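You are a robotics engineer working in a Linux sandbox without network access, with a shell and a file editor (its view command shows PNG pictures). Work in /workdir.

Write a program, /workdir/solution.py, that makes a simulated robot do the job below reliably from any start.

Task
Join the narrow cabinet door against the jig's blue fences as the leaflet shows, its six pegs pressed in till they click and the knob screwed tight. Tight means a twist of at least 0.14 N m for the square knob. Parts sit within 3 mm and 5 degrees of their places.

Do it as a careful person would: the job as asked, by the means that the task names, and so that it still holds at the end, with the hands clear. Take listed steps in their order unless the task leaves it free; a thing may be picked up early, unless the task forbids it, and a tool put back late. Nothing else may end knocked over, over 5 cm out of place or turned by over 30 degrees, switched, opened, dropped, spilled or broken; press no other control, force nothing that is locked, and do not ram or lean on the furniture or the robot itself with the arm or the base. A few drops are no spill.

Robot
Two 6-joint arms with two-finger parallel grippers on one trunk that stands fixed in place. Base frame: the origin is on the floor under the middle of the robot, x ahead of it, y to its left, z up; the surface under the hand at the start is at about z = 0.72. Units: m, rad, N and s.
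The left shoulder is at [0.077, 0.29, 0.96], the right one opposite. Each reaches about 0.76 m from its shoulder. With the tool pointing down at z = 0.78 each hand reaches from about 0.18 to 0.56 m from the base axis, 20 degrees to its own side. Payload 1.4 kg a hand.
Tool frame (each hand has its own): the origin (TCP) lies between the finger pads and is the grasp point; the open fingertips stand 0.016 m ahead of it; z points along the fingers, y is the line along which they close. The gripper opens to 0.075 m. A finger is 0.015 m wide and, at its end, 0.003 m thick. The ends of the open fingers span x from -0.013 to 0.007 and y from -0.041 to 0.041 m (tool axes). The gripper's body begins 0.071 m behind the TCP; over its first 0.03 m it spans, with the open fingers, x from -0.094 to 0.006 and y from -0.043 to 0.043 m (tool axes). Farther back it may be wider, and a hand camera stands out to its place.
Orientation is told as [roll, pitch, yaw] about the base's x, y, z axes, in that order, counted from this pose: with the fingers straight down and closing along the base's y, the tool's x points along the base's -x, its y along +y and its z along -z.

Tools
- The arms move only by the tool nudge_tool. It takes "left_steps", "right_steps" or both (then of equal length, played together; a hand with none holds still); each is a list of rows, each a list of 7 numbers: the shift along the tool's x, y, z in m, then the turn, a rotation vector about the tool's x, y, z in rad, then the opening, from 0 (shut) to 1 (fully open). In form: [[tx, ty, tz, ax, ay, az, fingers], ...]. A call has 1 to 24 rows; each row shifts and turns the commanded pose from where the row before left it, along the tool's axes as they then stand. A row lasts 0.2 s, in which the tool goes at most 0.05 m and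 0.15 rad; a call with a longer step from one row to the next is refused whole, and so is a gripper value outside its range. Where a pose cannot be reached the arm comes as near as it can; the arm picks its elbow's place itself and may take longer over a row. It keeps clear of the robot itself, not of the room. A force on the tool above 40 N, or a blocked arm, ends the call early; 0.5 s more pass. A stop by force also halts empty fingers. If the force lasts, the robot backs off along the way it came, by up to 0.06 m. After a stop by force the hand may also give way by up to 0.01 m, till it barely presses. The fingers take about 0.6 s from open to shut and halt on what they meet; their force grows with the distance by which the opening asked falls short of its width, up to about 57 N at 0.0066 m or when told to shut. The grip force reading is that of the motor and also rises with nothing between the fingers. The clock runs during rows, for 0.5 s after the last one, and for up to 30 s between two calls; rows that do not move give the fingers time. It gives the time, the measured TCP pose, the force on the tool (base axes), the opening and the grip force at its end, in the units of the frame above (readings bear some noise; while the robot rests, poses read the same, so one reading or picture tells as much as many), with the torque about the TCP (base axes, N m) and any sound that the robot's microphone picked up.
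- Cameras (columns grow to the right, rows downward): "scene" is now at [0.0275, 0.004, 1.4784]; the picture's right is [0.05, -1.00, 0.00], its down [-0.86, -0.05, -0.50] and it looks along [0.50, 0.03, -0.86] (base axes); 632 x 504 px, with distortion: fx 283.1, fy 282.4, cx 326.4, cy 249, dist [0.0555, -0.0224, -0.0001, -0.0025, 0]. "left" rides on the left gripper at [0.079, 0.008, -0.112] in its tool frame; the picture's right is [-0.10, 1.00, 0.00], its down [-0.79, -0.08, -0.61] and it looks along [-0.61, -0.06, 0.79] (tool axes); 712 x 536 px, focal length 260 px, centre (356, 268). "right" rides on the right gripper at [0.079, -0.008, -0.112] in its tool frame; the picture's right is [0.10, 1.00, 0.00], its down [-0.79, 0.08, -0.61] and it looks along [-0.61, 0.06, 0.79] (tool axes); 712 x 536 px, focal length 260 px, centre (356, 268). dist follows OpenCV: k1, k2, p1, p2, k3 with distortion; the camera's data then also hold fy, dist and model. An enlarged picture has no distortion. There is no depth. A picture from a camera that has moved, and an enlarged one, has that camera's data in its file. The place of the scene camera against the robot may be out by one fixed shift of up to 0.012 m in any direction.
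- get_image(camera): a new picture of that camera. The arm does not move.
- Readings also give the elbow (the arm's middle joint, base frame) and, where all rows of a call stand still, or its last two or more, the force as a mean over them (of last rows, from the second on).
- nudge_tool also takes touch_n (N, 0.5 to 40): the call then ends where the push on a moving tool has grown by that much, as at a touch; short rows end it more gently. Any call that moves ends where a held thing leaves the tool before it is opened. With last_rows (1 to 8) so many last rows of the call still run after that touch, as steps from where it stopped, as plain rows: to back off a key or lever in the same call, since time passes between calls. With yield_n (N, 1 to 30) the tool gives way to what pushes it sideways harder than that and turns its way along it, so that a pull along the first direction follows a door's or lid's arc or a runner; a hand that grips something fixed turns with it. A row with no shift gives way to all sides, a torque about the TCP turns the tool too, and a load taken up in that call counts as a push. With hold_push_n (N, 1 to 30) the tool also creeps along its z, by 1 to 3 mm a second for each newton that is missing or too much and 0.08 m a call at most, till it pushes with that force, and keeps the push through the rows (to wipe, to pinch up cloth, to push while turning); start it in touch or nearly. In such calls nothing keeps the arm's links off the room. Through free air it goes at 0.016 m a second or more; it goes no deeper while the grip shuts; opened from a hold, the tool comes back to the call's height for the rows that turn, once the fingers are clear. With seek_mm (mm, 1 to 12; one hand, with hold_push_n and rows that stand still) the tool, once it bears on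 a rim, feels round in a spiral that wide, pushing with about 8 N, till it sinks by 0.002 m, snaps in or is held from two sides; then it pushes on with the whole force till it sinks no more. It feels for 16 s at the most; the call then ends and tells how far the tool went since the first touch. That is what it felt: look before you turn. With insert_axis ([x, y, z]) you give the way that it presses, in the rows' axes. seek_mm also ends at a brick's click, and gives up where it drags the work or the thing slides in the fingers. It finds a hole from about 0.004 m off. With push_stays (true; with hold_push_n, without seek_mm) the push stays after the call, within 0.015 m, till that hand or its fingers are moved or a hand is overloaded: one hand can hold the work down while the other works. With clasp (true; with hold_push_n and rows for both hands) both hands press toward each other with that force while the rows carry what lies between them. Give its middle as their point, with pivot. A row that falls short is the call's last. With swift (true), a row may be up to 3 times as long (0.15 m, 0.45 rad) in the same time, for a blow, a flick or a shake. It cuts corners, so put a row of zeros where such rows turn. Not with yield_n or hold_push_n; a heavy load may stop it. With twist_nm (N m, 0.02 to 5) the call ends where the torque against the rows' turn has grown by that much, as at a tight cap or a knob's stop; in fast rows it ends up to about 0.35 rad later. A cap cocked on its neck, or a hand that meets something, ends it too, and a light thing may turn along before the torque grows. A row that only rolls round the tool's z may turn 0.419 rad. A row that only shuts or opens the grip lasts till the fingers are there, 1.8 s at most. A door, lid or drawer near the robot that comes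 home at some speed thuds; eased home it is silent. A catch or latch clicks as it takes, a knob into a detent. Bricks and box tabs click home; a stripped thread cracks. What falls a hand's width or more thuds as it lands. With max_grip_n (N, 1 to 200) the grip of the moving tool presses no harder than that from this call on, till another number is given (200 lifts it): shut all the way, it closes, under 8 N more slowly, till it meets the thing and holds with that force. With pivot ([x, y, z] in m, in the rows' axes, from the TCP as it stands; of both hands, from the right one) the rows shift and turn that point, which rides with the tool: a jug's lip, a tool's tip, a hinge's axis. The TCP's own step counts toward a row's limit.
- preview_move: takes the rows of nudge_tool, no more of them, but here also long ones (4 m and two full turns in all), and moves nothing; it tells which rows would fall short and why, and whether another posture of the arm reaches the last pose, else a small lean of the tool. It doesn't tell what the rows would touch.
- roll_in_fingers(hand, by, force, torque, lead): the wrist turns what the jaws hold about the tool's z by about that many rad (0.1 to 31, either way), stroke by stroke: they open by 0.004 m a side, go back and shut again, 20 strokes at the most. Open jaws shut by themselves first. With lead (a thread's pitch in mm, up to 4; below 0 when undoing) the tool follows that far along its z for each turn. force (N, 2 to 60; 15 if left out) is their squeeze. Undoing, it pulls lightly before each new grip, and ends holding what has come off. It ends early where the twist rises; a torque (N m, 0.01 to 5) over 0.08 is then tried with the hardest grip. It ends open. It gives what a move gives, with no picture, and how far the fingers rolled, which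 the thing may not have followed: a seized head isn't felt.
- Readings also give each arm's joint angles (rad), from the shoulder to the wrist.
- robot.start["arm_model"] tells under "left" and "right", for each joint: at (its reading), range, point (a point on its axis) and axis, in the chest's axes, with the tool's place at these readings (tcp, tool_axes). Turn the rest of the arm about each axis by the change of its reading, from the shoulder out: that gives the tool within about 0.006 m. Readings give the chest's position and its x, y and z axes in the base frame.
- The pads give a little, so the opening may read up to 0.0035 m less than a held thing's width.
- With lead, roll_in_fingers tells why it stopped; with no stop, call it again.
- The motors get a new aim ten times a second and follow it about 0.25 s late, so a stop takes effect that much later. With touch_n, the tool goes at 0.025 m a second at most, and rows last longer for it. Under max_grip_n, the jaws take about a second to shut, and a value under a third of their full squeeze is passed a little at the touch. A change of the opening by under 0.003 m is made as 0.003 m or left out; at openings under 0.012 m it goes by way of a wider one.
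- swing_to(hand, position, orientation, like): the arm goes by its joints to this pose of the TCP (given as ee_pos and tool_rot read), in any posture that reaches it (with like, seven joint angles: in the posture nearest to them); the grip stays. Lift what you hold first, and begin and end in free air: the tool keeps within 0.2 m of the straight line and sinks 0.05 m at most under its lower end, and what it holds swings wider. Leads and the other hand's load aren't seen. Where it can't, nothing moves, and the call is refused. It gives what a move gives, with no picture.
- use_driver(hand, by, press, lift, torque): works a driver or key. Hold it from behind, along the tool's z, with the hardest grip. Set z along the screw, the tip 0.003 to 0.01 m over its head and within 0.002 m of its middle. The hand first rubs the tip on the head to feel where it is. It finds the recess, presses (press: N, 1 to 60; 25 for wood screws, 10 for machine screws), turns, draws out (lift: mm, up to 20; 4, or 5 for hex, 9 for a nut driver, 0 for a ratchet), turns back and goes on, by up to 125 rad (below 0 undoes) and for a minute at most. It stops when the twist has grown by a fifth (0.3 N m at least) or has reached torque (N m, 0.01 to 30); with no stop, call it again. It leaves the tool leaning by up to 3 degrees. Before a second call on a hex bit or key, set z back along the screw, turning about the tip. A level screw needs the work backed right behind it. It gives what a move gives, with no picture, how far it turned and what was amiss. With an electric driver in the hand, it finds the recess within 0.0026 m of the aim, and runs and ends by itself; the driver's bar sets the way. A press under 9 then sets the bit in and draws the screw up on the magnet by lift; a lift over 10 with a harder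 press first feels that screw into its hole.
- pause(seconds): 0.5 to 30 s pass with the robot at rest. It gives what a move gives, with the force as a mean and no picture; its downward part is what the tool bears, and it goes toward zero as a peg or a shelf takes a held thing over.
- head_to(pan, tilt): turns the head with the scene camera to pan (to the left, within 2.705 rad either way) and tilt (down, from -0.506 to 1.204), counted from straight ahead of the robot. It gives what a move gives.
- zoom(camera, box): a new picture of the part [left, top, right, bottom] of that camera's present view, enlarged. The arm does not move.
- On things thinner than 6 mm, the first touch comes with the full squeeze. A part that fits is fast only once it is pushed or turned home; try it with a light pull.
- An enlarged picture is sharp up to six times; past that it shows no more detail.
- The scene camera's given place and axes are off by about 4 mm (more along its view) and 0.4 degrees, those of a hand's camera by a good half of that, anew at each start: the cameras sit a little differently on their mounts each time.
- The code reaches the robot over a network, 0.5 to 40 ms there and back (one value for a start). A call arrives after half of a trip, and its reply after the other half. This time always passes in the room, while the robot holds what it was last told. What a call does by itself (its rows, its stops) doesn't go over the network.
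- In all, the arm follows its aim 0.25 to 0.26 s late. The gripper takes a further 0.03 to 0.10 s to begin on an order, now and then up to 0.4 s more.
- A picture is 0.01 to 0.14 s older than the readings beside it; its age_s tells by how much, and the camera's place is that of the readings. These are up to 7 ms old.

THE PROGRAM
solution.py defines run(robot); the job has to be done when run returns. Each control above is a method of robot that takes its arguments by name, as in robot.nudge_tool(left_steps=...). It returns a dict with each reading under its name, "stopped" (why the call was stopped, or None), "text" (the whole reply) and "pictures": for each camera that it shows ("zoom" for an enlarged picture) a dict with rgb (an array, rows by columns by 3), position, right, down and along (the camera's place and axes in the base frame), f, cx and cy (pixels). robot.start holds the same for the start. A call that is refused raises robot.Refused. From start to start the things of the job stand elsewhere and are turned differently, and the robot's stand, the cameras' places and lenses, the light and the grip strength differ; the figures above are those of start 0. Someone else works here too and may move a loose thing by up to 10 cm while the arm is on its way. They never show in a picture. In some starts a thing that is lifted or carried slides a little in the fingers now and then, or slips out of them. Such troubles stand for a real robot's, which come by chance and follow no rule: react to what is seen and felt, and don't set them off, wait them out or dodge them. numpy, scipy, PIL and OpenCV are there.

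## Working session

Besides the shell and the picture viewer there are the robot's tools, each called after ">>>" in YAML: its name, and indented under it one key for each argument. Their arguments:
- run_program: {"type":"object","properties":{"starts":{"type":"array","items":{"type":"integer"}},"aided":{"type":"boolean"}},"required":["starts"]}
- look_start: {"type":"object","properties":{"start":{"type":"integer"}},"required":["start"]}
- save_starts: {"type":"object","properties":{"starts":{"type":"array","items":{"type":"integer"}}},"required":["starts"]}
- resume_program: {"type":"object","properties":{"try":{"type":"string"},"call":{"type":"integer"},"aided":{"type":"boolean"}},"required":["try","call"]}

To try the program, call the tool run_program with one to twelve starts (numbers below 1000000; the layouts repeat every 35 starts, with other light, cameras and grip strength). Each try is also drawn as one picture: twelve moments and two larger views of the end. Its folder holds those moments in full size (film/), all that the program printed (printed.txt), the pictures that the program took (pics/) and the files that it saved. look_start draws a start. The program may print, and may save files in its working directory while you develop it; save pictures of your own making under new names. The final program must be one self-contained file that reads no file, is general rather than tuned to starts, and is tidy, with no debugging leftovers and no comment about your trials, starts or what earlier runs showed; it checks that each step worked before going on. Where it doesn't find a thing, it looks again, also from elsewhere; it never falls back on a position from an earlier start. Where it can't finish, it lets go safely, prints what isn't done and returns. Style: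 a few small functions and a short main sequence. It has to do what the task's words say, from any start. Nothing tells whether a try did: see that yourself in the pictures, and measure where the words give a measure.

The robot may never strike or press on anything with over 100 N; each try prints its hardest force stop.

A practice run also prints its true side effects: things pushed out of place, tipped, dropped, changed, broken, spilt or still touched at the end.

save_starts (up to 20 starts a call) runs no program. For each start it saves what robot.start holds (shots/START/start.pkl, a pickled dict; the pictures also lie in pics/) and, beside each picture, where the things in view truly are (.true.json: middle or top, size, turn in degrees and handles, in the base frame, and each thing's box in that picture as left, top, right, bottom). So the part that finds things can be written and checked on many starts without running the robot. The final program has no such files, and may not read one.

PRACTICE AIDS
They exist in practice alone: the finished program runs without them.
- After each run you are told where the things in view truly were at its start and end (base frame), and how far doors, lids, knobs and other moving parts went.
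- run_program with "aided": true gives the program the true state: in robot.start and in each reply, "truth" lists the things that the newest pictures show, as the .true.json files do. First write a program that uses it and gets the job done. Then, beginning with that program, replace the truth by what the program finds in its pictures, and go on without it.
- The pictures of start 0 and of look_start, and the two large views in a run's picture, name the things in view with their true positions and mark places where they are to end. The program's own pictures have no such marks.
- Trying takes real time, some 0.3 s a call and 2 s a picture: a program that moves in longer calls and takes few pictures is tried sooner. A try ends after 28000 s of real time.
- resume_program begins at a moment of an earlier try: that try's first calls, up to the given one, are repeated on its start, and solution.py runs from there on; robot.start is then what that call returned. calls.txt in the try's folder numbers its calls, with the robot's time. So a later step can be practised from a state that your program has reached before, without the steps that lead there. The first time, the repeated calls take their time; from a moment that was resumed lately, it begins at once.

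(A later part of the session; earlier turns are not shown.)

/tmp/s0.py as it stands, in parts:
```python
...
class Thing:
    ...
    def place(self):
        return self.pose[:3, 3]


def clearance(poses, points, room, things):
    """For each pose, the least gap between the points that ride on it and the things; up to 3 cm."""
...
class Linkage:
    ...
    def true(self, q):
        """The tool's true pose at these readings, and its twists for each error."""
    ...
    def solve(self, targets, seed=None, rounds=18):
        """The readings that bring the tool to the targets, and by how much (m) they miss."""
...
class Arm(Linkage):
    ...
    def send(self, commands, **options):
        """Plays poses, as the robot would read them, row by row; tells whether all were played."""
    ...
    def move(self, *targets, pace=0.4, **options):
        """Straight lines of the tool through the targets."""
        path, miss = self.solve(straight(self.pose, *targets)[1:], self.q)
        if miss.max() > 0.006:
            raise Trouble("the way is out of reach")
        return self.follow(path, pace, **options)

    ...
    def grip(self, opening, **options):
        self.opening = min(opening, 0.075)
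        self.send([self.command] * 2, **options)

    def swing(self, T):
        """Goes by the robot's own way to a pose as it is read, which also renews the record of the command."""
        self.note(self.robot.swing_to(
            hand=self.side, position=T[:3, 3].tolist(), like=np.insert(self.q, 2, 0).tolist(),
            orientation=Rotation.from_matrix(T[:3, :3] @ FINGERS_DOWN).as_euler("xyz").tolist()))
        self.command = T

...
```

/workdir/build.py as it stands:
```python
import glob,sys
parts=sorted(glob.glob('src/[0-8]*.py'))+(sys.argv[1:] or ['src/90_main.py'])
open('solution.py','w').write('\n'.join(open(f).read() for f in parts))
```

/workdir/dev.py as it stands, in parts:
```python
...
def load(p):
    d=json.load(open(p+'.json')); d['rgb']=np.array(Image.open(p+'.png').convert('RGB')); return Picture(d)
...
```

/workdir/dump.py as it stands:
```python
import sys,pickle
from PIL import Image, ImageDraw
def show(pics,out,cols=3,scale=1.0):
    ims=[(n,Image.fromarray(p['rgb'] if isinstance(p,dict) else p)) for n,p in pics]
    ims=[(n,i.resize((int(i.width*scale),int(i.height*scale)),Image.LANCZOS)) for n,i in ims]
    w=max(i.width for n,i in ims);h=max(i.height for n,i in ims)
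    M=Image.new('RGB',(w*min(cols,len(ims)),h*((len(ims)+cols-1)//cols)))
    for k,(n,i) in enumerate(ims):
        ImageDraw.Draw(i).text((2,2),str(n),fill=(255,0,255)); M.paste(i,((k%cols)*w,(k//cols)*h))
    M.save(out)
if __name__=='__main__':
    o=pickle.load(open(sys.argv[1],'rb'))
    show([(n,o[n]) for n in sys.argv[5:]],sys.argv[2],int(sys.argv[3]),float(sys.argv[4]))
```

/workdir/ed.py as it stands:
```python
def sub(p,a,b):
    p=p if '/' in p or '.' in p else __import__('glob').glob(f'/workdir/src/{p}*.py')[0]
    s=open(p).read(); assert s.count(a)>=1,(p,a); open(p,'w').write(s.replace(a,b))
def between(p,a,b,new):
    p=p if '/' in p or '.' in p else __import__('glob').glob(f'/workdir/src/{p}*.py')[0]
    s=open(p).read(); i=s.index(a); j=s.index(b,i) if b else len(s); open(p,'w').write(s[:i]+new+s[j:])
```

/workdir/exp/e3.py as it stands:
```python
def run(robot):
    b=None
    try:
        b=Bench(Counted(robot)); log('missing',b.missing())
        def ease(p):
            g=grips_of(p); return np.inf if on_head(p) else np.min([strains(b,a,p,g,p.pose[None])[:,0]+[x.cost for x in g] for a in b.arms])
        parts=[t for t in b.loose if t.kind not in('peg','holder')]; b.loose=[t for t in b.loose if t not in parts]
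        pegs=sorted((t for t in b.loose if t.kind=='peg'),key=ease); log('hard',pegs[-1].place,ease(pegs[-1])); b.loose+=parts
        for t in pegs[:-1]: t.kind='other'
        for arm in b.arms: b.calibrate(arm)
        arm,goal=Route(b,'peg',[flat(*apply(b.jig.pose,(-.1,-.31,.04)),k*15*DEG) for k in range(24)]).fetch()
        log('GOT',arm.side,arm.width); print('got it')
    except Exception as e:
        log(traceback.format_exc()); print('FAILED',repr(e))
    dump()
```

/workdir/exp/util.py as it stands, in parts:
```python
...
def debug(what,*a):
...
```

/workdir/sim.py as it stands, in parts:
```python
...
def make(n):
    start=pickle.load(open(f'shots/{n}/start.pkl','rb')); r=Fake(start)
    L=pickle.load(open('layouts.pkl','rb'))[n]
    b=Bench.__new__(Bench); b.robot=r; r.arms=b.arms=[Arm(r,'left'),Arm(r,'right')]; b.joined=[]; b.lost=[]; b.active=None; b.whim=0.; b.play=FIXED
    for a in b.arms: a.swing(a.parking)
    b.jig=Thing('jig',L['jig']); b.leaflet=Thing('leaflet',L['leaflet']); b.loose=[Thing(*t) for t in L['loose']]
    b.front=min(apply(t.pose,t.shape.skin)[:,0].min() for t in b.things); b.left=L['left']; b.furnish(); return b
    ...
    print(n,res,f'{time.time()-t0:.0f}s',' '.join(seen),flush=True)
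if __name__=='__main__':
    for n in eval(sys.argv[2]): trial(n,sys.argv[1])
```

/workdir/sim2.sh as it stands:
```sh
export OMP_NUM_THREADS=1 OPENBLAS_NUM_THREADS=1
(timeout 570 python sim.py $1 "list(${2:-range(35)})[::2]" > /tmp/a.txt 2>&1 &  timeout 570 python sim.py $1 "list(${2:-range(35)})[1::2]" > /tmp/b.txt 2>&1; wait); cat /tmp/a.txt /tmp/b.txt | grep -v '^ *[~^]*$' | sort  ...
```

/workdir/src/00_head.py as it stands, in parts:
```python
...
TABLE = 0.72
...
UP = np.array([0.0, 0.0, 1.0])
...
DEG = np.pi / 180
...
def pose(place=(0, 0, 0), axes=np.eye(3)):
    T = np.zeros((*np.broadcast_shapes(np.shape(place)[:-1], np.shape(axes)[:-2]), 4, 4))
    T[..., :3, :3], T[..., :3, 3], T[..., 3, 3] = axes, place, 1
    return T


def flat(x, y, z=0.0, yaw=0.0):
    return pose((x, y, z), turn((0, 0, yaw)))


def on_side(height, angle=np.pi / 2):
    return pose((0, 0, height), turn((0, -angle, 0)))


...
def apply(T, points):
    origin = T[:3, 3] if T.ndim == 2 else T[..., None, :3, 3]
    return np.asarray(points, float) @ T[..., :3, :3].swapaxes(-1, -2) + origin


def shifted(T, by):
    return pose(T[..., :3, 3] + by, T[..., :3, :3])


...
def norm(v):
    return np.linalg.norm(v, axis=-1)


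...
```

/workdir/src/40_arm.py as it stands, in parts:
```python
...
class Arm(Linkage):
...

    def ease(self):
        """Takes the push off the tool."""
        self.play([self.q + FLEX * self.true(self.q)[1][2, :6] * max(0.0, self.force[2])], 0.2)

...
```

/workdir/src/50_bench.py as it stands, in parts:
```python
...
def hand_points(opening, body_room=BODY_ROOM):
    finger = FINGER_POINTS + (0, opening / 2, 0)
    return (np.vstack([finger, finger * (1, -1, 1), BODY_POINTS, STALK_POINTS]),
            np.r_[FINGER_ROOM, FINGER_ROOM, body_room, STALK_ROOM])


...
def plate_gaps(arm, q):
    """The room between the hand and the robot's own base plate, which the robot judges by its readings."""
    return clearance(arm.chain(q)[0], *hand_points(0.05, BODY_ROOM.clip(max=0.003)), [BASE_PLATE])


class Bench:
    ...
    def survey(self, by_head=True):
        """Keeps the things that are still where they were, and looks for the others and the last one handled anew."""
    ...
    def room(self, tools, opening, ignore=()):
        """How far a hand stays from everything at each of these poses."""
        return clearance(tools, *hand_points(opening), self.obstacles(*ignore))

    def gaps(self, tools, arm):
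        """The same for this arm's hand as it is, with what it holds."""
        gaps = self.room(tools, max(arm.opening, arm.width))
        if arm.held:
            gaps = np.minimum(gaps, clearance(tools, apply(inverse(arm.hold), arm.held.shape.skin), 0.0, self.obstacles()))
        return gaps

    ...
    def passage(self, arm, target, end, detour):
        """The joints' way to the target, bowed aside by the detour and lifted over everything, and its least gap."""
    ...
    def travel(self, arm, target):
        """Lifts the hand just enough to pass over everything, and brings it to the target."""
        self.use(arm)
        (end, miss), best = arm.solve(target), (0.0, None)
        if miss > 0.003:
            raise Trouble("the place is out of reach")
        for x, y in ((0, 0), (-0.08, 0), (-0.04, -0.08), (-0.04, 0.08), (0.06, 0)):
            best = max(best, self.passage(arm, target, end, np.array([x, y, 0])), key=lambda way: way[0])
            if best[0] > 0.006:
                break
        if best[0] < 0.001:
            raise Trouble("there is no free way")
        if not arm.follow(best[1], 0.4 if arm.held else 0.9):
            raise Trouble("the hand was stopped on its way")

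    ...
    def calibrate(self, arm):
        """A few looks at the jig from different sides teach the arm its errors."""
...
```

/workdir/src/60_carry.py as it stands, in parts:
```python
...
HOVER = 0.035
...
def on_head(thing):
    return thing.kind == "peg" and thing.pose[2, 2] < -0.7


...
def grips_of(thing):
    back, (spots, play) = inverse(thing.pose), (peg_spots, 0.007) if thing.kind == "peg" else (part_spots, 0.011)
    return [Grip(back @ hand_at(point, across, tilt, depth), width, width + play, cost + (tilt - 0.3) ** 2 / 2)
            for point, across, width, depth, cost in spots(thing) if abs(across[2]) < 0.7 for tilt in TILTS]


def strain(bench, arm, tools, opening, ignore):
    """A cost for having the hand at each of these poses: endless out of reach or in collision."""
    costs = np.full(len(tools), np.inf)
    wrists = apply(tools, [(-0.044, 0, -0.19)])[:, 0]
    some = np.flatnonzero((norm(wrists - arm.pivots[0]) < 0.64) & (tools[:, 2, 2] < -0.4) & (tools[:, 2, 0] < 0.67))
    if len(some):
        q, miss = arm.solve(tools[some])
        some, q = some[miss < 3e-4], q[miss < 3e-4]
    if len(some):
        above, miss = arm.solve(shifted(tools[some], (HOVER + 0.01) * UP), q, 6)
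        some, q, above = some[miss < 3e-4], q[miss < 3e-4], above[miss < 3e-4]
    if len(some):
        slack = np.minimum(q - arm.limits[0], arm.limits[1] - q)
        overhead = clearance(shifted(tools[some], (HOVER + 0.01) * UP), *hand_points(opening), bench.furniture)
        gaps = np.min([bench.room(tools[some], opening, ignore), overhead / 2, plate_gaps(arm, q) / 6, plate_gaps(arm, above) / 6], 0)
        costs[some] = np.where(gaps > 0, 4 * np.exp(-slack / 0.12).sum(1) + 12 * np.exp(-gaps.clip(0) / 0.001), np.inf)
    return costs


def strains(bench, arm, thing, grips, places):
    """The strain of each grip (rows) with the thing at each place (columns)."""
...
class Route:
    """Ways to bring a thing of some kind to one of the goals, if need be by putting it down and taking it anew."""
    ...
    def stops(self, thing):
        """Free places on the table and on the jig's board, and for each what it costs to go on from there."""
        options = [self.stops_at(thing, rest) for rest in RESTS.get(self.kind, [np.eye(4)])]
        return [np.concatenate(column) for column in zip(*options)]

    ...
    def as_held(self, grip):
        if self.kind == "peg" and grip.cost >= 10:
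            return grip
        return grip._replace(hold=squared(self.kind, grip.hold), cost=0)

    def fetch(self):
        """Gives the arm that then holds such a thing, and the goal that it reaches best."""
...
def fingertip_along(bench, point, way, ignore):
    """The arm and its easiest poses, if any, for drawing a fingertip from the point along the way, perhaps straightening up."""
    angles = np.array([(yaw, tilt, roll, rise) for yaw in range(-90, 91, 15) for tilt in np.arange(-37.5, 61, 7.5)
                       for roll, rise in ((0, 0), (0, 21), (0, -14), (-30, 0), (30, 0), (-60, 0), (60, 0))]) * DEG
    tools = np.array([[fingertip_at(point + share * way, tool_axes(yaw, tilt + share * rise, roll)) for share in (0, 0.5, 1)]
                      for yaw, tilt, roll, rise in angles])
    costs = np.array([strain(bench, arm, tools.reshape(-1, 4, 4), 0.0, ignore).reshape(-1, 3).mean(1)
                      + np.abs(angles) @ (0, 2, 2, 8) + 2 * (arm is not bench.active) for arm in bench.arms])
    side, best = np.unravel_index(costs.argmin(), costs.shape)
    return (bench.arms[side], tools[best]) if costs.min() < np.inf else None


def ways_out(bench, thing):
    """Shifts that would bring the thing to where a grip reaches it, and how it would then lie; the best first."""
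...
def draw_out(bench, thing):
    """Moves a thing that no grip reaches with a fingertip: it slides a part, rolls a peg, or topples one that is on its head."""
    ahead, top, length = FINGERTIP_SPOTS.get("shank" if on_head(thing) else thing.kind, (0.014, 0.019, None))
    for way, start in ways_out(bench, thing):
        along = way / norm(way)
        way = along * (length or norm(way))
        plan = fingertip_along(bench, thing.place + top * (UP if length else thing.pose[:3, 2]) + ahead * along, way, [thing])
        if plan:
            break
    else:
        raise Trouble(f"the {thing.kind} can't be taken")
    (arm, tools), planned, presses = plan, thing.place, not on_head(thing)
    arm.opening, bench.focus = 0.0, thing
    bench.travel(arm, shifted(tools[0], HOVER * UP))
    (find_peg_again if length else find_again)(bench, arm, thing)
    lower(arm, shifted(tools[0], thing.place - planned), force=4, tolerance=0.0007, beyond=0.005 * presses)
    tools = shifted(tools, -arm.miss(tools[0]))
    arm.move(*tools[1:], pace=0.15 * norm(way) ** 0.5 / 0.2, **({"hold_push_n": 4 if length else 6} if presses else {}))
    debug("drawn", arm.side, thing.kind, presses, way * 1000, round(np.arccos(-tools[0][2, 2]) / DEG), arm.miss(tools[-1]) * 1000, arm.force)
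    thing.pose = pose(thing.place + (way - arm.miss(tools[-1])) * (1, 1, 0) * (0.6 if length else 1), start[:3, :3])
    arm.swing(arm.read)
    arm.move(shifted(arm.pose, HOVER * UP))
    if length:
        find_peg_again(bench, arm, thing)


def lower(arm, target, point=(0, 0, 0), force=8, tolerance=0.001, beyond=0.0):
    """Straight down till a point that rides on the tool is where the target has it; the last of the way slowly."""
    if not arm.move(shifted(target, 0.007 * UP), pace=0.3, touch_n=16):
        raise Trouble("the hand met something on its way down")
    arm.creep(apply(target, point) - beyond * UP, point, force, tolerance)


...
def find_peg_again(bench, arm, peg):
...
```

```bash
cd /workdir; cat lg.sh; for s in 6 13 16; do echo "== $s"; grep -v "press\|look" runs/044_start$s/log.txt | cut -c1-170 | head -50; done
```

```text
#!/bin/bash
# lg.sh RUN [from-call] [to-call] : compact log
awk -v a=${2:-0} -v b=${3:-99999} '{n=substr($1,2)+0} /^\[/{on=(n>=a&&n<=b)} on' runs/$1/log.txt | grep -v '^ *[~^]*$' | sed -E 's/ +/ /g; s/\[ /[/g; s/ \]/]/g' | cut -c1-${W:-150}
== 6
[10] o1 found, missing [] [('rail', 0.84, 0), ('knob rail', 0.83, 0), ('panel', 0.75, 0), ('knob', 0.74, 0)]
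[10] missing []
[10] hard [ 0.49 -0.13  0.73] inf
[32] o11 peg 0.84 [ 0.3 -0.5  0.   0.   0.  -0.9]
[40] drawn right peg True [ -7.   -12.12   0.  ] 0 [-6.94 -3.83  0.64] [2.5 0.4 3.9]
[43] o13 peg 0.83 [ 0.5  1.9  0.  -0.   0.  -1.6]
[45] o15 peg 0.81 [-0.   0.1  0.  -0.  -0.   1.1]
[54] drawn right peg True [-12.12  -7.     0.  ] 0 [-9.17 -5.32  0.36] [3.8 1.2 3.2]
[57] o17 peg 0.85 [ 1.8  1.   0.   0.  -0.   0.7]
[59] o19 peg 0.84 [-0.   0.3  0.   0.   0.   0.4]
[68] drawn right peg True [-12.12  -7.     0.  ] 0 [-8.78 -3.88  0.77] [3.6 1.7 5.4]
[71] o21 peg 0.83 [ 0.8  1.5  0.   0.   0.  -0.6]
[73] o23 peg 0.82 [-0.   0.2  0.  -0.   0.   1. ]
[84] drawn right peg True [-12.12  -7.     0.  ] 0 [-8.32 -3.97  0.26] [2.1 1.3 5.7]
[87] o25 peg 0.85 [1.7 1.4 0.  0.  0.  0. ]
[87] plan peg right 47.202 30.866
[89] o27 peg 0.85 [ 0.6 -0.5  0.   0.   0.   0.2]
[108] grasp right peg [ 0.49 -0.13  0.73] tilt 20 miss [ 0.3 -0.1  0.2 -0.3  1.   0.1] [ 0.5  0.2 -0.1]
[111] o29 hold peg 0.48 w14.3 [-0.4  0.4 -0.3 -0.   0.2 -0. ]
[113] o30 hold peg 0.56 w14.3 [-0.4  0.5 -0.3 -0.   0.2  0.1]
[119] put right peg [ 0.44 -0.15  0.73] miss [-2.1 -0.7  1.9 -0.3  0.6 -0. ] [-2.5 -0.7  3.9]
[121] plan peg right 3.376 3.134
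[123] o33 peg 0.76 [-3.9  1.4  0.   0.   0.   2.4]
[151] grasp right peg [ 0.44 -0.15  0.73] tilt 50 miss [-1.3 -1.1 -0.9 -1.3  1.5 -1.8] [-3.4 -0.5  6.1]
[155] o35 hold peg 0.74 w12.6 [-0.2  0.1 -0.1  0.1 -0.1  0.1]
[155] GOT right 0.013
== 13
[10] o1 found, missing [] [('knob rail', 0.85, 0), ('panel', 0.81, 0), ('panel', 0.74, 0), ('knob', 0.66, 0)]
[10] missing []
[10] hard [ 0.65 -0.23  0.72] inf
[32] o11 peg 0.87 [ -2.2   0.2   2.   10.5  89.6 -10.9]
[47] drawn right peg False [-24.25  14.     0.  ] 38 [ 1.07 -0.24  2.51] [ 3.9  0.7 -1. ]
[50] o13 peg 0.84 [  15.9   -8.6    0.    -0.     0.  -167.4]
[52] o15 peg 0.84 [-0.6 -0.5  0.  -0.  -0.   0.4]
[66] drawn right peg True [-12.12   7.     0.  ] 30 [-11.76   1.73   0.29] [1.  0.9 2.3]
[69] o17 peg 0.87 [ 0.9  0.5  0.  -0.  -0.   3.4]
[71] o19 peg 0.84 [-0.2 -0.4  0.   0.   0.   0.9]
[79] drawn right peg True [-14.   0.   0.] 30 [-10.96  -0.13   1.19] [2.1 1.  4. ]
[82] o21 peg 0.85 [2.5 0.1 0.  0.  0.  0.6]
[84] o23 peg 0.85 [ 0.  -0.2  0.   0.   0.  -0.2]
[99] drawn right peg True [-14.   0.   0.] 30 [-13.99   0.66   1.9 ] [-1.5 -0.1  1.9]
[102] o25 peg 0.86 [-5.8  1.7  0.   0.   0.  -0.2]
[102] plan peg right 20.207 3.924
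[104] o27 peg 0.87 [ 0.1  0.1  0.   0.   0.  -0.7]
[145] grasp right peg [ 0.64 -0.22  0.73] tilt 40 miss [ 0.8  0.2  0.7 -0.1  0.6 -0.9] [ 1.1  0.4 -0.1]
[148] o29 hold peg 0.75 w12.4 [ 0.2  0.   0.2  0.   0.3 -0. ]
[150] o30 hold peg 0.71 w12.4 [-0.  -0.  -0.  -0.   0.1 -0.1]
[158] put right peg [ 0.64 -0.22  0.73] miss [ 1.9  0.3 -1.  -0.   0.1  0. ] [-3.  -0.7  5.2]
[160] plan peg right 26.920 10.635
[162] o33 peg 0.88 [ 0.7 -0.2  0.   0.   0.  -0.6]
[191] grasp right peg [ 0.64 -0.22  0.73] tilt 40 miss [-0.3  0.1 -0.6 -0.3  0.7 -1.5] [-2.6  0.2  0.8]
[194] o35 hold peg 0.75 w12.4 [ 0.  -0.1  0.   0.   0.2 -0. ]
[196] o36 hold peg 0.72 w12.4 [-0.   0.1 -0.   0.   0.4  0. ]
[202] put right peg [ 0.52 -0.2   0.73] miss [-1.1  0.2  1.2 -0.   0.5  0.2] [-3.9 -1.2  4.8]
[204] plan peg right 3.326 3.129
[206] o39 peg 0.85 [ 0.8 -0.8  0.   0.   0.  -0.1]
[226] grasp right peg [ 0.52 -0.2   0.73] tilt 50 miss [ 0.2 -0.3 -0.8 -0.4  0.9  0.5] [-4.1 -1.9  4.9]
[230] o41 hold peg 0.74 w12.4 [-0.1  0.2 -0.1 -0.  -0.2 -0. ]
[230] GOT right 0.012
== 16
[10] o1 found, missing [] [('panel', 0.71, 0), ('panel', 0.68, 0), ('knob', 0.67, 0)]
[10] missing []
[10] hard [ 0.4  -0.11  0.72] inf
[32] o11 peg 0.85 [-0.1 -0.2  0.   0.   0.  -0. ]
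[42] drawn right peg False [-14.   -24.25   0.  ] 0 [ 1.   -0.02  1.45] [ 1.1  0.4 -1.3]
[45] o13 peg 0.94 [ 2.7  2.7  2.   0.  -0.  -0.8]
[45] plan peg right 19.357 2.992
[47] o15 peg 0.89 [ 0.1  0.6  0.  -0.  -0.  -0.9]
[69] grasp right peg [ 0.39 -0.12  0.73] tilt 30 miss [-0.5  0.2 -0.6 -0.9  1.4 -0.2] [-0.7  0.1  0. ]
[72] o17 hold peg 0.98 w12.6 [ 0.2 -0.   0.1  0.  -0.4  0.1]
[74] o18 hold peg 0.87 w12.6 [-0.1 -0.  -0.   0.  -0.2  0.2]
[80] put right peg [ 0.35 -0.2   0.73] miss [-1.2 -0.8 -0.2 -0.3  1.1 -0.1] [-0.3 -0.2  6.6]
[82] plan peg right 3.376 3.277
[84] o21 peg 0.91 [ 2.1 -0.3  0.   0.   0.  -1. ]
[102] grasp right peg [ 0.35 -0.2   0.73] tilt -28 miss [ 0.4  0.4  0.4 -0.6  0.8 -1.2] [-1.7 -1.6  0.7]
[105] o23 hold peg 0.86 w12.6 [ 0.3  0.2  0.2 -0.1  0.1  0.2]
[105] GOT right 0.013
```

```bash
cd /workdir; for s in 15 18 10 34; do echo "== $s"; grep -v "press\|File\|  *\^" runs/044_start$s/log.txt | cut -c1-170 | tail -9; done
```

```text
== 15
    arm,goal=Route(b,'peg',[flat(*apply(b.jig.pose,(-.1,-.31,.04)),k*15*DEG) for k in range(24)]).fetch()
             ~~~~~~~~~~~~~~~~~~~~~~~~~~~~~~~~~~~~~~~~~~~~~~~~~~~~~~~~~~~~~~~~~~~~~~~~~~~~~~~~~~~~~~~~~~^^
    draw_out(self.bench, thing)
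    ~~~~~~~~^^^^^^^^^^^^^^^^^^^
    (find_peg_again if length else find_again)(bench, arm, thing)
    ~~~~~~~~~~~~~~~~~~~~~~~~~~~~~~~~~~~~~~~~~~^^^^^^^^^^^^^^^^^^^
    raise Trouble("the peg is not where it was")
<run_path>.Trouble: the peg is not where it was

== 18
    arm,goal=Route(b,'peg',[flat(*apply(b.jig.pose,(-.1,-.31,.04)),k*15*DEG) for k in range(24)]).fetch()
             ~~~~~~~~~~~~~~~~~~~~~~~~~~~~~~~~~~~~~~~~~~~~~~~~~~~~~~~~~~~~~~~~~~~~~~~~~~~~~~~~~~~~~~~~~~^^
    draw_out(self.bench, thing)
    ~~~~~~~~^^^^^^^^^^^^^^^^^^^
    (find_peg_again if length else find_again)(bench, arm, thing)
    ~~~~~~~~~~~~~~~~~~~~~~~~~~~~~~~~~~~~~~~~~~^^^^^^^^^^^^^^^^^^^
    raise Trouble("the peg is not where it was")
<run_path>.Trouble: the peg is not where it was

== 10
    arm,goal=Route(b,'peg',[flat(*apply(b.jig.pose,(-.1,-.31,.04)),k*15*DEG) for k in range(24)]).fetch()
             ~~~~~~~~~~~~~~~~~~~~~~~~~~~~~~~~~~~~~~~~~~~~~~~~~~~~~~~~~~~~~~~~~~~~~~~~~~~~~~~~~~~~~~~~~~^^
    draw_out(self.bench, thing)
    ~~~~~~~~^^^^^^^^^^^^^^^^^^^
    bench.travel(arm, shifted(tools[0], HOVER * UP))
    ~~~~~~~~~~~~^^^^^^^^^^^^^^^^^^^^^^^^^^^^^^^^^^^^
    raise Trouble("there is no free way")
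<run_path>.Trouble: there is no free way

== 34
    arm,goal=Route(b,'peg',[flat(*apply(b.jig.pose,(-.1,-.31,.04)),k*15*DEG) for k in range(24)]).fetch()
             ~~~~~~~~~~~~~~~~~~~~~~~~~~~~~~~~~~~~~~~~~~~~~~~~~~~~~~~~~~~~~~~~~~~~~~~~~~~~~~~~~~~~~~~~~~^^
    draw_out(self.bench, thing)
    ~~~~~~~~^^^^^^^^^^^^^^^^^^^
    bench.travel(arm, shifted(tools[0], HOVER * UP))
    ~~~~~~~~~~~~^^^^^^^^^^^^^^^^^^^^^^^^^^^^^^^^^^^^
    raise Trouble("there is no free way")
<run_path>.Trouble: there is no free way
```

```bash
cd /workdir; python - <<'EOF'
from dev import *
R=pickle.load(open('runs/044_start6/rec.pkl','rb'))
for r in R:
    if 36<=r['call']<=42 or 52<=r['call']<=55:
        print(r['call'],r['by'],r['o'],len(r['commands']),'cmd step',(r['commands'][-1][:3,3]-r['c0'][:3,3])*1000,'cmd-read',(r['c'][:3,3]-r['read'][:3,3])*1000,'read',r['read'][:3,3]*1000,r['reply']['right_ft_force'],r['reply']['time'])
        if r['o'].get('hold_push_n'): print(r['reply']['text'][-420:])
EOF
```

```text
36 lower {} 2 cmd step [ 0.08  0.07 -1.8 ] cmd-read [ 0.2   0.77 -2.04] read [ 500.8 -135.8  751.6] [-0.9, -0.2, 0.6] 55.1
37 lower {} 2 cmd step [ 0.12  0.14 -1.42] cmd-read [ 0.83  0.92 -1.76] read [ 500.3 -135.8  749.9] [-1.1, 0.4, 0.8] 56.0
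38 lower {} 2 cmd step [ 0.18  0.16 -1.46] cmd-read [ 0.01  0.98 -2.52] read [ 501.3 -135.7  749.2] [-0.1, 0.3, 1.7] 57.0
39 lower {} 2 cmd step [-0.13  0.09 -1.84] cmd-read [ 0.08  0.67 -3.95] read [ 501.1 -135.3  748.8] [-3.0, -1.3, 4.8] 57.9
40 follow {'hold_push_n': 4} 7 cmd step [ -5.34 -14.55   5.67] cmd-read [-5.66 -5.37  1.61] read [ 501.5 -143.8  748.9] [2.5, 0.4, 3.9] 59.8
37]
right_ft_force: [2.5, 0.4, 3.9]
right_moment: [-0.01, -0.02, -0.03]
right_width: 0.0
right_grip_force: 39.5
right_joint angles: [0.239, 0.988, 0.0, 1.304, 0.843, 1.553, 1.576]
right_elbow: [0.294, -0.2431, 1.1051]
right joints allow a turn about the tool's z of: [0.349, -3.665]
chest position: [-0.0001, -0.0, 0.96]
chest axes: [[1.0, 0.0, 0.0001], [0.0, 1.0, 0.0], [-0.0001, 0.0, 1.0]]
head pan, tilt: [0.0, 1.038]
42 follow {} 5 cmd step [ 2.01 -0.38 39.42] cmd-read [ 1.21 -0.88  3.02] read [ 502.3 -143.3  785.3] [1.8, -0.6, -0.7] 62.3
52 lower {} 2 cmd step [ 0.21 -0.09 -1.53] cmd-read [ 0.19 -1.08 -3.02] read [ 502.7 -137.2  749.1] [-0.9, -0.2, 1.6] 75.5
53 lower {} 2 cmd step [-0.16 -0.28 -2.25] cmd-read [ 0.23 -1.56 -4.77] read [ 502.5 -137.   748.6] [-2.7, -0.3, 5.1] 76.5
54 follow {'hold_push_n': 4} 7 cmd step [-10.51  -6.21   7.37] cmd-read [-8.58 -4.37  2.  ] read [ 500.8 -140.4  749.2] [3.8, 1.2, 3.2] 78.4
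[0.03, 0.012, -1.075]
right_ft_force: [3.8, 1.2, 3.2]
right_moment: [0.01, -0.01, -0.01]
right_width: 0.0
right_grip_force: 40.2
right_joint angles: [0.25, 1.014, 0.0, 1.251, 0.85, 1.552, 1.326]
right_elbow: [0.297, -0.24, 1.1]
right joints allow a turn about the tool's z of: [0.698, -3.491]
chest position: [-0.0, -0.0, 0.96]
chest axes: [[1.0, 0.0, 0.0], [0.0, 1.0, 0.0], [0.0, 0.0, 1.0]]
head pan, tilt: [0.0, 1.038]
```

```bash
cd /workdir; cat > t_pg2.py <<'EOF'
import sys; args=sys.argv[1:]; sys.argv=sys.argv[:1]
exec(open('sim.py').read().replace("__name__=='__main__'","False"))
b=make(13); p=next(t for t in b.loose if on_head(t)); a=b.arms[1]
R=Route(b,'peg',[flat(*apply(b.jig.pose,(-.1,-.31,.04)),k*15*DEG) for k in range(24)])
p.pose=flat(.645,-.222,TABLE,160*DEG)@on_side(.007)
places,on=R.stops(p); print(len(places),np.sort(on)[:5], np.unique(places[:,:2,3].round(2),axis=0).tolist())
for g in grips_of(p):
    c=strains(b,a,p,[g],p.pose[None])[0,0]
    if c<np.inf: s=strains(b,a,p,[R.as_held(g)],places)[0]; print(round(g.cost,1),round(c,1),round(np.arcsin(-(p.pose@g.hold)[2,0])/DEG),(s<np.inf).sum(),round((s+on).min(),1),end=' | ')
print()
for n in (10,34):
    b=make(n); a=b.arms[1]; [b.calibrate(x) for x in b.arms]; p=max((t for t in b.loose if t.kind=='peg'),key=lambda t:t.place[0]+t.place[1])
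    w=ways_out(b,p)[0][0]; w=w/norm(w); arm,tools=fingertip_along(b,p.place+.007*UP-.003*w,.014*w,[p]); T=shifted(tools[0],HOVER*UP); end=a.solve(T)[0]; a.opening=0
    print(n,w,end,a.q,'gap at end',b.gaps(np.array([tools[0],T]),a))
    for d in ((0,0),(-.08,0),(-.04,-.08),(0,-.1)):
        g,path=b.passage(a,T,end,np.r_[d,0]); print(d,g)
    across=np.linspace(a.q,end,12); print(b.gaps(a.true(across)[0],a)*1000)
EOF
python t_pg2.py
```

```text
45 [3.31 3.32 3.33 3.39 3.44] [[0.32, -0.2], [0.32, 0.2], [0.36, -0.2], [0.48, -0.2], [0.52, -0.2], [0.56, -0.2]]
17.2 8.7 -20 13 6.4 | 17.1 3.4 40 26 6.6 | 17.1 3.1 45 26 6.7 | 
10 [-0.5  -0.87  0.  ] [0.1  1.28 0.75 0.33 1.46 0.41] [0.72 0.71 1.65 0.26 1.59 0.04] gap at end [ 0. -0.]
(0, 0) 0.0
(-0.08, 0) 0.0
(-0.04, -0.08) 0.0
(0, -0.1) 0.0
[ 30.    30.    30.    30.    30.    28.19  12.98  -0.83  -3.45 -11.07  -7.59  -2.44]
34 [-1.  0.  0.] [0.15 1.25 0.9  0.08 1.69 0.62] [0.66 0.83 1.43 0.36 1.59 0.03] gap at end [-0.  0.]
(0, 0) 0.0
(-0.08, 0) 0.0
(-0.04, -0.08) 0.0
(0, -0.1) 0.0
[30.   30.   30.   30.   27.12 24.22 21.43 20.6   8.31 -0.42  0.39  1.22]
```

```bash
cd /workdir; cat > /tmp/e.py <<'EOF'
exec(open('ed.py').read())
sub('60','''        overhead = clearance(shifted(tools[some], (HOVER + 0.01) * UP), *hand_points(opening), bench.furniture)
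        gaps = np.min([bench.room(tools[some], opening, ignore), overhead / 2, plate_gaps(arm, q) / 6, plate_gaps(arm, above) / 6], 0)
''','''        wide = [clearance(shifted(tools[some], lift * UP), *hand_points(opening), bench.furniture) - 0.003 for lift in (0, 0.045)]
        wide += [plate_gaps(arm, q), plate_gaps(arm, above)]
        gaps = np.minimum(bench.room(tools[some], opening, ignore), np.min(wide, 0) / 6)
''')
between('60','    (arm, tools), planned, presses','def lower(','''    (arm, tools), planned, toppling = plan, thing.pose, on_head(thing)
    arm.opening, bench.focus = 0.0, thing
    bench.travel(arm, shifted(tools[0], HOVER * UP))
    (find_peg_again if length else find_again)(bench, arm, thing)
    if norm(thing.place - planned[:3, 3]) > 0.008 or on_head(thing) != toppling:
        return
    lower(arm, shifted(tools[0], thing.place - planned[:3, 3]), force=4, tolerance=0.0007, beyond=0 if toppling else 0.005)
    tools = shifted(tools, -arm.miss(tools[0]))
    if toppling:
        arm.move(*tools[1:], pace=0.15)
    else:
        arm.drag(tools[1:], 4 if length else 6)
    debug("drawn", arm.side, thing.kind, not toppling, way * 1000, round(np.arccos(-tools[0][2, 2]) / DEG), arm.miss(tools[-1]) * 1000, arm.force)
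    thing.pose = pose(thing.place + (way - arm.miss(tools[-1])) * (1, 1, 0) * (0.6 if length else 1), start[:3, :3])
    arm.move(shifted(arm.pose, HOVER * UP))
    if length:
        find_peg_again(bench, arm, thing)


''')
sub('40','''    def ease(self):''','''    def drag(self, targets, push):
        """Moves through the targets while pressing down; the soft arm is sent further till it has got there."""
        self.move(*targets, pace=0.12, hold_push_n=push, insert_axis=(-self.read[2, :3]).tolist())
        for _ in range(4):
            miss = self.miss(targets[-1]) * (1, 1, 0)
            debug("dragging", miss * 1000, self.miss(targets[-1])[2] * 1000, self.force)
            if norm(miss) < 0.0035 or self.stopped:
                break
            self.send(shifted(self.command, np.outer((0.3, 0.6, 0.8, 0.8), miss)), hold_push_n=push, insert_axis=(-self.read[2, :3]).tolist())
        self.swing(self.read)

    def ease(self):''')
sub('exp/e3.py',"""        arm,goal=Route""","""        for k in range(3):
          try:
            if k: b.survey(); [setattr(t,'kind','other') for t in sorted((t for t in b.loose if t.kind=='peg'),key=ease)[:-1]]
            arm,goal=Route""")
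sub('exp/e3.py',"""for k in range(24)]).fetch()
""","""for k in range(24)]).fetch(); break
          except Trouble:
            debug('trouble')
            for t in b.loose: t.kind='peg' if t.kind=='other' else t.kind
""")
EOF
python /tmp/e.py; W=300 bash sim2.sh p "[10,34,18,15]"; python t_pg2.py | tail -12;  python build.py exp/util.py exp/e3.py
```

```text
10 ok 18s | R20 >20 | R-28 >62 R20 | L54 >-36 L20 | R30 L50 >-40 L20 | R50 L50 >-40 L20 | DRAWN52 R54 L50 >-40 L20
15 ok 19s | R40 >40 | R50 >-40 R20 | L54 >-36 L30 | R20 L-28 >62 L20 | R40 L-28 >62 L20 | DRAWN30 R30 L50 >-40 L20
18 ok 18s | R-28 >62 R40 | R50 >-40 R20 | R-28 >62 L30 | R30 L-28 >62 L20 | R45 L-28 >62 L20 | DRAWN60 DRAWN52 DRAWN52 DRAWN52 R45 L-28 >62 L20
34 ok 24s | R50 >-40 R30 | R-28 >62 R20 | R20 L-33 >57 L30 | R10 L50 >-40 L20 | R40 L-28 >62 L20 | DRAWN52 DRAWN52 DRAWN45 R45 L50 >-40 L20
10 [-0.5  -0.87  0.  ] [0.05 1.25 0.88 0.15 1.2  0.22] [0.72 0.71 1.65 0.26 1.59 0.04] gap at end [-0.  0.]
(0, 0) 0.0
(-0.08, 0) 0.0
(-0.04, -0.08) 0.0
(0, -0.1) 0.0
[ 30.    30.    30.    29.87  26.97  24.17   7.34  -1.35  -7.67  -8.28 -10.18   0.  ]
34 [-0.5  -0.87  0.  ] [0.1  1.27 0.84 0.11 1.44 0.42] [0.66 0.83 1.43 0.36 1.59 0.03] gap at end [-0. -0.]
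(0, 0) 0.0
(-0.08, 0) 0.0
(-0.04, -0.08) 0.0
(0, -0.1) 0.0
[30.   30.   30.   30.   26.43 23.56 20.83 22.08  1.79  3.18 -0.5  -0.08]
```

```bash
cd /workdir; cat > /tmp/e.py <<'EOF'
exec(open('ed.py').read())
sub('50','''        (end, miss), best = arm.solve(target), (0.0, None)
''','''        if not arm.held and arm.width > arm.opening + 0.02:
            arm.grip(arm.opening)
        (end, miss), best = arm.solve(target), (0.0, None)
''')
sub('t_pg2.py','a.opening=0','a.opening=a.width=0')
sub('t_pg2.py','T]),a))','T]),a)*1000)')
EOF
python /tmp/e.py; python t_pg2.py | tail -12;  python build.py exp/util.py exp/e3.py
```

```text
10 [-0.5  -0.87  0.  ] [0.05 1.25 0.88 0.15 1.2  0.22] [0.72 0.71 1.65 0.26 1.59 0.04] gap at end [ 0.53 21.94]
(0, 0) 0.012850529796291981
(-0.08, 0) 0.012022887996220255
(-0.04, -0.08) 0.01368959547821962
(0, -0.1) 0.010824842448041105
[ 30.    30.    30.    30.    30.    30.    24.79   0.28  -7.67  -8.28 -10.18  21.94]
34 [-0.5  -0.87  0.  ] [0.1  1.27 0.84 0.11 1.44 0.42] [0.66 0.83 1.43 0.36 1.59 0.03] gap at end [ 0.63 25.12]
(0, 0) 0.013836543907320267
(-0.08, 0) 0.014245963355939278
(-0.04, -0.08) 0.020080691522942284
(0, -0.1) 0.02474291948576482
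[30.   30.   30.   30.   30.   29.95 28.61 27.45 12.8  -0.44  3.55 25.12]
```

```bash
cd /workdir; python - <<'EOF'
exec(open('ed.py').read())
sub('60','''                       for roll, rise in ((0, 0), (0, 21), (0, -14), (-30, 0), (30, 0), (-60, 0), (60, 0))]) * DEG''','''                       for roll, rise in [(0, 21), (0, -14), *((roll, 0) for roll in range(-90, 91, 30))]]) * DEG''')
EOF
python build.py exp/util.py exp/e3.py
```

```text
(no output)
```

>>> run_program:
  starts: [6,15,10,18,34]

```text
start 6: the program ran to its end; ended at 232 s after 190 calls; force stops 0; side effects: cd peg3 is still touched; picture: runs/045_start6/film.png
truly, at the start (base frame, m): door stile middle [0.419, 0.061, 0.729], turned -89.0 degrees; door stile middle [0.346, 0.106, 0.729], turned 86.0 degrees; door rail middle [0.353, 0.329, 0.729], turned 120.0 degrees; door rail middle [0.519, 0.296, 0.729], turned 100.0 degrees; knob rail middle [0.625, 0.394, 0.735], turned 82.0 degrees; raised panel middle [0.346, -0.168, 0.729], turned 86.0 degrees; raised panel middle [0.426, -0.34, 0.729], turned -12.0 degrees; walnut peg middle [0.504, -0.131, 0.727], turned 105.0 degrees; walnut peg middle [0.495, -0.19, 0.727], turned 148.0 degrees; walnut peg middle [0.513, -0.301, 0.727], turned 128.0 degrees; walnut peg middle [0.564, -0.14, 0.727], turned 53.0 degrees; walnut peg middle [0.651, -0.207, 0.727], turned 46.0 degrees; square knob middle [0.607, 0.328, 0.732], turned -86.0 degrees; peg holder middle [0.575, -0.23, 0.729], turned -90.0 degrees
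truly, at the end (base frame, m): door stile middle [0.419, 0.061, 0.729], turned -89.0 degrees; door stile middle [0.346, 0.106, 0.729], turned 86.0 degrees; door rail middle [0.353, 0.329, 0.729], turned 120.0 degrees; door rail middle [0.519, 0.296, 0.729], turned 100.0 degrees; knob rail middle [0.625, 0.394, 0.735], turned 82.0 degrees; raised panel middle [0.346, -0.168, 0.729], turned 86.0 degrees; raised panel middle [0.426, -0.34, 0.729], turned -12.0 degrees; walnut peg middle [0.453, -0.156, 0.727], turned -121.0 degrees; walnut peg middle [0.495, -0.19, 0.727], turned 148.0 degrees; walnut peg middle [0.513, -0.301, 0.727], turned 128.0 degrees; walnut peg middle [0.412, -0.205, 0.746], turned 89.0 degrees; walnut peg middle [0.633, -0.315, 0.727], turned 140.0 degrees; square knob middle [0.607, 0.328, 0.732], turned -86.0 degrees; peg holder middle [0.575, -0.23, 0.729], turned -90.0 degrees
got it

start 15: the program ran to its end; ended at 117 s after 90 calls; force stops 0; side effects: none; picture: runs/045_start15/film.png
truly, at the start (base frame, m): door stile middle [0.415, 0.192, 0.729], turned -92.0 degrees; door stile middle [0.33, 0.163, 0.729], turned 89.0 degrees; door rail middle [0.624, 0.382, 0.729], turned 116.0 degrees; door rail middle [0.397, 0.451, 0.729], turned 60.0 degrees; raised panel middle [0.347, -0.232, 0.729], turned -81.0 degrees; raised panel middle [0.429, -0.176, 0.729], turned -87.0 degrees; walnut peg middle [0.404, -0.096, 0.727], turned -3.0 degrees; walnut peg middle [0.497, -0.14, 0.727], turned -106.0 degrees; walnut peg middle [0.493, -0.212, 0.727], turned 17.0 degrees; walnut peg middle [0.616, -0.086, 0.727], turned 170.0 degrees; walnut peg middle [0.6, -0.18, 0.737], turned -90.0 degrees; square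 knob middle [0.494, 0.372, 0.732], turned 133.0 degrees; small teal t-shirt middle [0.537, -0.611, 0.746], its own corners (two of the hem, then the upper outer ends) [[0.555, -0.619, 0.721], [0.521, -0.56, 0.721], [0.499, -0.524, 0.725], [0.603, -0.684, 0.721]], the middle of its top edge [0.537, -0.496, 0.721], 24% lying open
truly, at the end (base frame, m): door stile middle [0.415, 0.192, 0.729], turned -92.0 degrees; door stile middle [0.33, 0.163, 0.729], turned 89.0 degrees; door rail middle [0.624, 0.382, 0.729], turned 116.0 degrees; door rail middle [0.397, 0.451, 0.729], turned 60.0 degrees; knob rail middle [0.764, 0.398, 0.735], turned -67.0 degrees; raised panel middle [0.347, -0.232, 0.729], turned -81.0 degrees; raised panel middle [0.429, -0.176, 0.729], turned -87.0 degrees; walnut peg middle [0.404, -0.096, 0.727], turned -3.0 degrees; walnut peg middle [0.497, -0.14, 0.727], turned -106.0 degrees; walnut peg middle [0.493, -0.212, 0.727], turned 17.0 degrees; walnut peg middle [0.613, -0.106, 0.727], turned -88.0 degrees; walnut peg middle [0.6, -0.18, 0.737], turned -90.0 degrees; walnut peg middle [0.668, -0.164, 0.727], turned -159.0 degrees; square knob middle [0.494, 0.372, 0.732], turned 133.0 degrees; peg holder middle [0.575, -0.18, 0.729], turned -90.0 degrees; leaflet middle [0.819, 0.112, 0.853], turned -81.0 degrees
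got it

start 10: the program ran to its end; ended at 137 s after 113 calls; force stops 0; side effects: cd peg3 is still touched; picture: runs/045_start10/film.png
truly, at the start (base frame, m): door stile middle [0.361, 0.06, 0.729], turned -90.0 degrees; door stile middle [0.28, 0.18, 0.729], turned 89.0 degrees; door rail middle [0.38, 0.316, 0.729], turned 39.0 degrees; door rail middle [0.61, 0.347, 0.729], turned 38.0 degrees; knob rail middle [0.533, 0.44, 0.735], turned -91.0 degrees; raised panel middle [0.297, -0.24, 0.729], turned 65.0 degrees; raised panel middle [0.396, -0.233, 0.729], turned -95.0 degrees; walnut peg middle [0.457, -0.165, 0.727], turned -154.0 degrees; walnut peg middle [0.502, -0.218, 0.737], turned -92.0 degrees; walnut peg middle [0.384, -0.344, 0.727], turned 155.0 degrees; walnut peg middle [0.731, -0.2, 0.727], turned -3.0 degrees; walnut peg middle [0.628, -0.252, 0.727], turned -19.0 degrees; walnut peg middle [0.742, -0.297, 0.727], turned -82.0 degrees; square knob middle [0.517, 0.377, 0.732], turned 9.0 degrees; peg holder middle [0.527, -0.219, 0.729], turned -92.0 degrees; leaflet middle [0.719, 0.044, 0.853], turned -93.0 degrees
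truly, at the end (base frame, m): door stile middle [0.361, 0.06, 0.729], turned -90.0 degrees; door stile middle [0.28, 0.18, 0.729], turned 89.0 degrees; door rail middle [0.38, 0.316, 0.729], turned 39.0 degrees; door rail middle [0.61, 0.347, 0.729], turned 38.0 degrees; knob rail middle [0.533, 0.44, 0.735], turned -91.0 degrees; raised panel middle [0.396, -0.233, 0.729], turned -95.0 degrees; walnut peg middle [0.457, -0.165, 0.727], turned -154.0 degrees; walnut peg middle [0.498, -0.222, 0.737], turned -93.0 degrees; walnut peg middle [0.384, -0.344, 0.727], turned 155.0 degrees; walnut peg middle [0.271, -0.046, 0.746], turned -14.0 degrees; square knob middle [0.517, 0.377, 0.732], turned 9.0 degrees; peg holder middle [0.523, -0.223, 0.729], turned -93.0 degrees
got it

start 18: the program ran to its end; ended at 471 s after 420 calls; force stops 0; side effects: cd peg3 is still touched; picture: runs/045_start18/film.png
truly, at the start (base frame, m): door stile middle [0.417, 0.142, 0.729], turned -90.0 degrees; door stile middle [0.353, 0.107, 0.729], turned 89.0 degrees; door rail middle [0.529, 0.469, 0.729], turned -89.0 degrees; door rail middle [0.368, 0.387, 0.729], turned -115.0 degrees; knob rail middle [0.527, 0.373, 0.735], turned 114.0 degrees; raised panel middle [0.544, -0.364, 0.729], turned 12.0 degrees; raised panel middle [0.383, -0.176, 0.729], turned -100.0 degrees; walnut peg middle [0.498, -0.11, 0.727], turned 102.0 degrees; walnut peg middle [0.471, -0.192, 0.727], turned -141.0 degrees; walnut peg middle [0.384, -0.272, 0.727], turned 173.0 degrees; walnut peg middle [0.742, -0.101, 0.727], turned 73.0 degrees; walnut peg middle [0.703, -0.142, 0.727], turned 20.0 degrees; walnut peg middle [0.647, -0.247, 0.727], turned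 6.0 degrees; square knob middle [0.629, 0.439, 0.732], turned 93.0 degrees; peg holder middle [0.575, -0.18, 0.729], turned -90.0 degrees
truly, at the end (base frame, m): door stile middle [0.417, 0.142, 0.729], turned -90.0 degrees; door stile middle [0.353, 0.107, 0.729], turned 89.0 degrees; door rail middle [0.529, 0.469, 0.729], turned -89.0 degrees; door rail middle [0.368, 0.387, 0.729], turned -115.0 degrees; knob rail middle [0.527, 0.373, 0.735], turned 114.0 degrees; raised panel middle [0.544, -0.364, 0.729], turned 12.0 degrees; raised panel middle [0.383, -0.176, 0.729], turned -100.0 degrees; walnut peg middle [0.498, -0.11, 0.727], turned 102.0 degrees; walnut peg middle [0.471, -0.192, 0.727], turned -141.0 degrees; walnut peg middle [0.384, -0.272, 0.727], turned 173.0 degrees; walnut peg middle [0.459, -0.161, 0.745], turned -178.0 degrees; walnut peg middle [0.647, -0.247, 0.727], turned 6.0 degrees; square knob middle [0.629, 0.439, 0.732], turned 93.0 degrees; peg holder middle [0.573, -0.18, 0.729], turned -90.0 degrees
got it

start 34: the program ran to its end; ended at 168 s after 151 calls; force stops 0; side effects: cd peg4 is still touched; picture: runs/045_start34/film.png
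truly, at the start (base frame, m): door stile middle [0.411, 0.06, 0.729], turned -90.0 degrees; door stile middle [0.326, 0.049, 0.729], turned 91.0 degrees; door rail middle [0.319, 0.29, 0.729], turned 6.0 degrees; door rail middle [0.42, 0.39, 0.729], turned -51.0 degrees; knob rail middle [0.458, 0.285, 0.735], turned -68.0 degrees; raised panel middle [0.334, -0.262, 0.729], turned 104.0 degrees; raised panel middle [0.444, -0.201, 0.729], turned 94.0 degrees; walnut peg middle [0.505, -0.193, 0.727], turned 10.0 degrees; walnut peg middle [0.379, -0.155, 0.727], turned -149.0 degrees; walnut peg middle [0.622, -0.341, 0.727], turned -131.0 degrees; walnut peg middle [0.75, -0.194, 0.727], turned -11.0 degrees; walnut peg middle [0.657, -0.211, 0.727], turned 49.0 degrees; walnut peg middle [0.476, -0.291, 0.727], turned -119.0 degrees; square knob middle [0.511, 0.435, 0.732], turned 25.0 degrees; small teal t-shirt middle [0.537, -0.661, 0.746], its own corners (two of the hem, then the upper outer ends) [[0.555, -0.669, 0.721], [0.521, -0.61, 0.721], [0.499, -0.574, 0.725], [0.603, -0.734, 0.721]], the middle of its top edge [0.537, -0.546, 0.721], 24% lying open
truly, at the end (base frame, m): door stile middle [0.411, 0.06, 0.729], turned -90.0 degrees; door stile middle [0.326, 0.049, 0.729], turned 91.0 degrees; door rail middle [0.319, 0.29, 0.729], turned 6.0 degrees; door rail middle [0.42, 0.39, 0.729], turned -51.0 degrees; knob rail middle [0.458, 0.285, 0.735], turned -68.0 degrees; raised panel middle [0.334, -0.262, 0.729], turned 104.0 degrees; raised panel middle [0.444, -0.201, 0.729], turned 94.0 degrees; walnut peg middle [0.505, -0.193, 0.727], turned 10.0 degrees; walnut peg middle [0.379, -0.155, 0.727], turned -149.0 degrees; walnut peg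 middle [0.622, -0.341, 0.727], turned -131.0 degrees; walnut peg middle [0.658, -0.211, 0.743], turned 137.0 degrees; walnut peg middle [0.476, -0.291, 0.727], turned -119.0 degrees; square knob middle [0.511, 0.435, 0.732], turned 25.0 degrees; peg holder middle [0.569, -0.237, 0.729], turned -92.0 degrees; leaflet middle [0.792, 0.05, 0.853], turned -96.0 degrees; small teal t-shirt middle [0.537, -0.661, 0.746], its own corners (two of the hem, then the upper outer ends) [[0.555, -0.669, 0.721], [0.521, -0.61, 0.721], [0.499, -0.574, 0.725], [0.603, -0.734, 0.721]], the middle of its top edge [0.537, -0.546, 0.721], 24% lying open
got it
```

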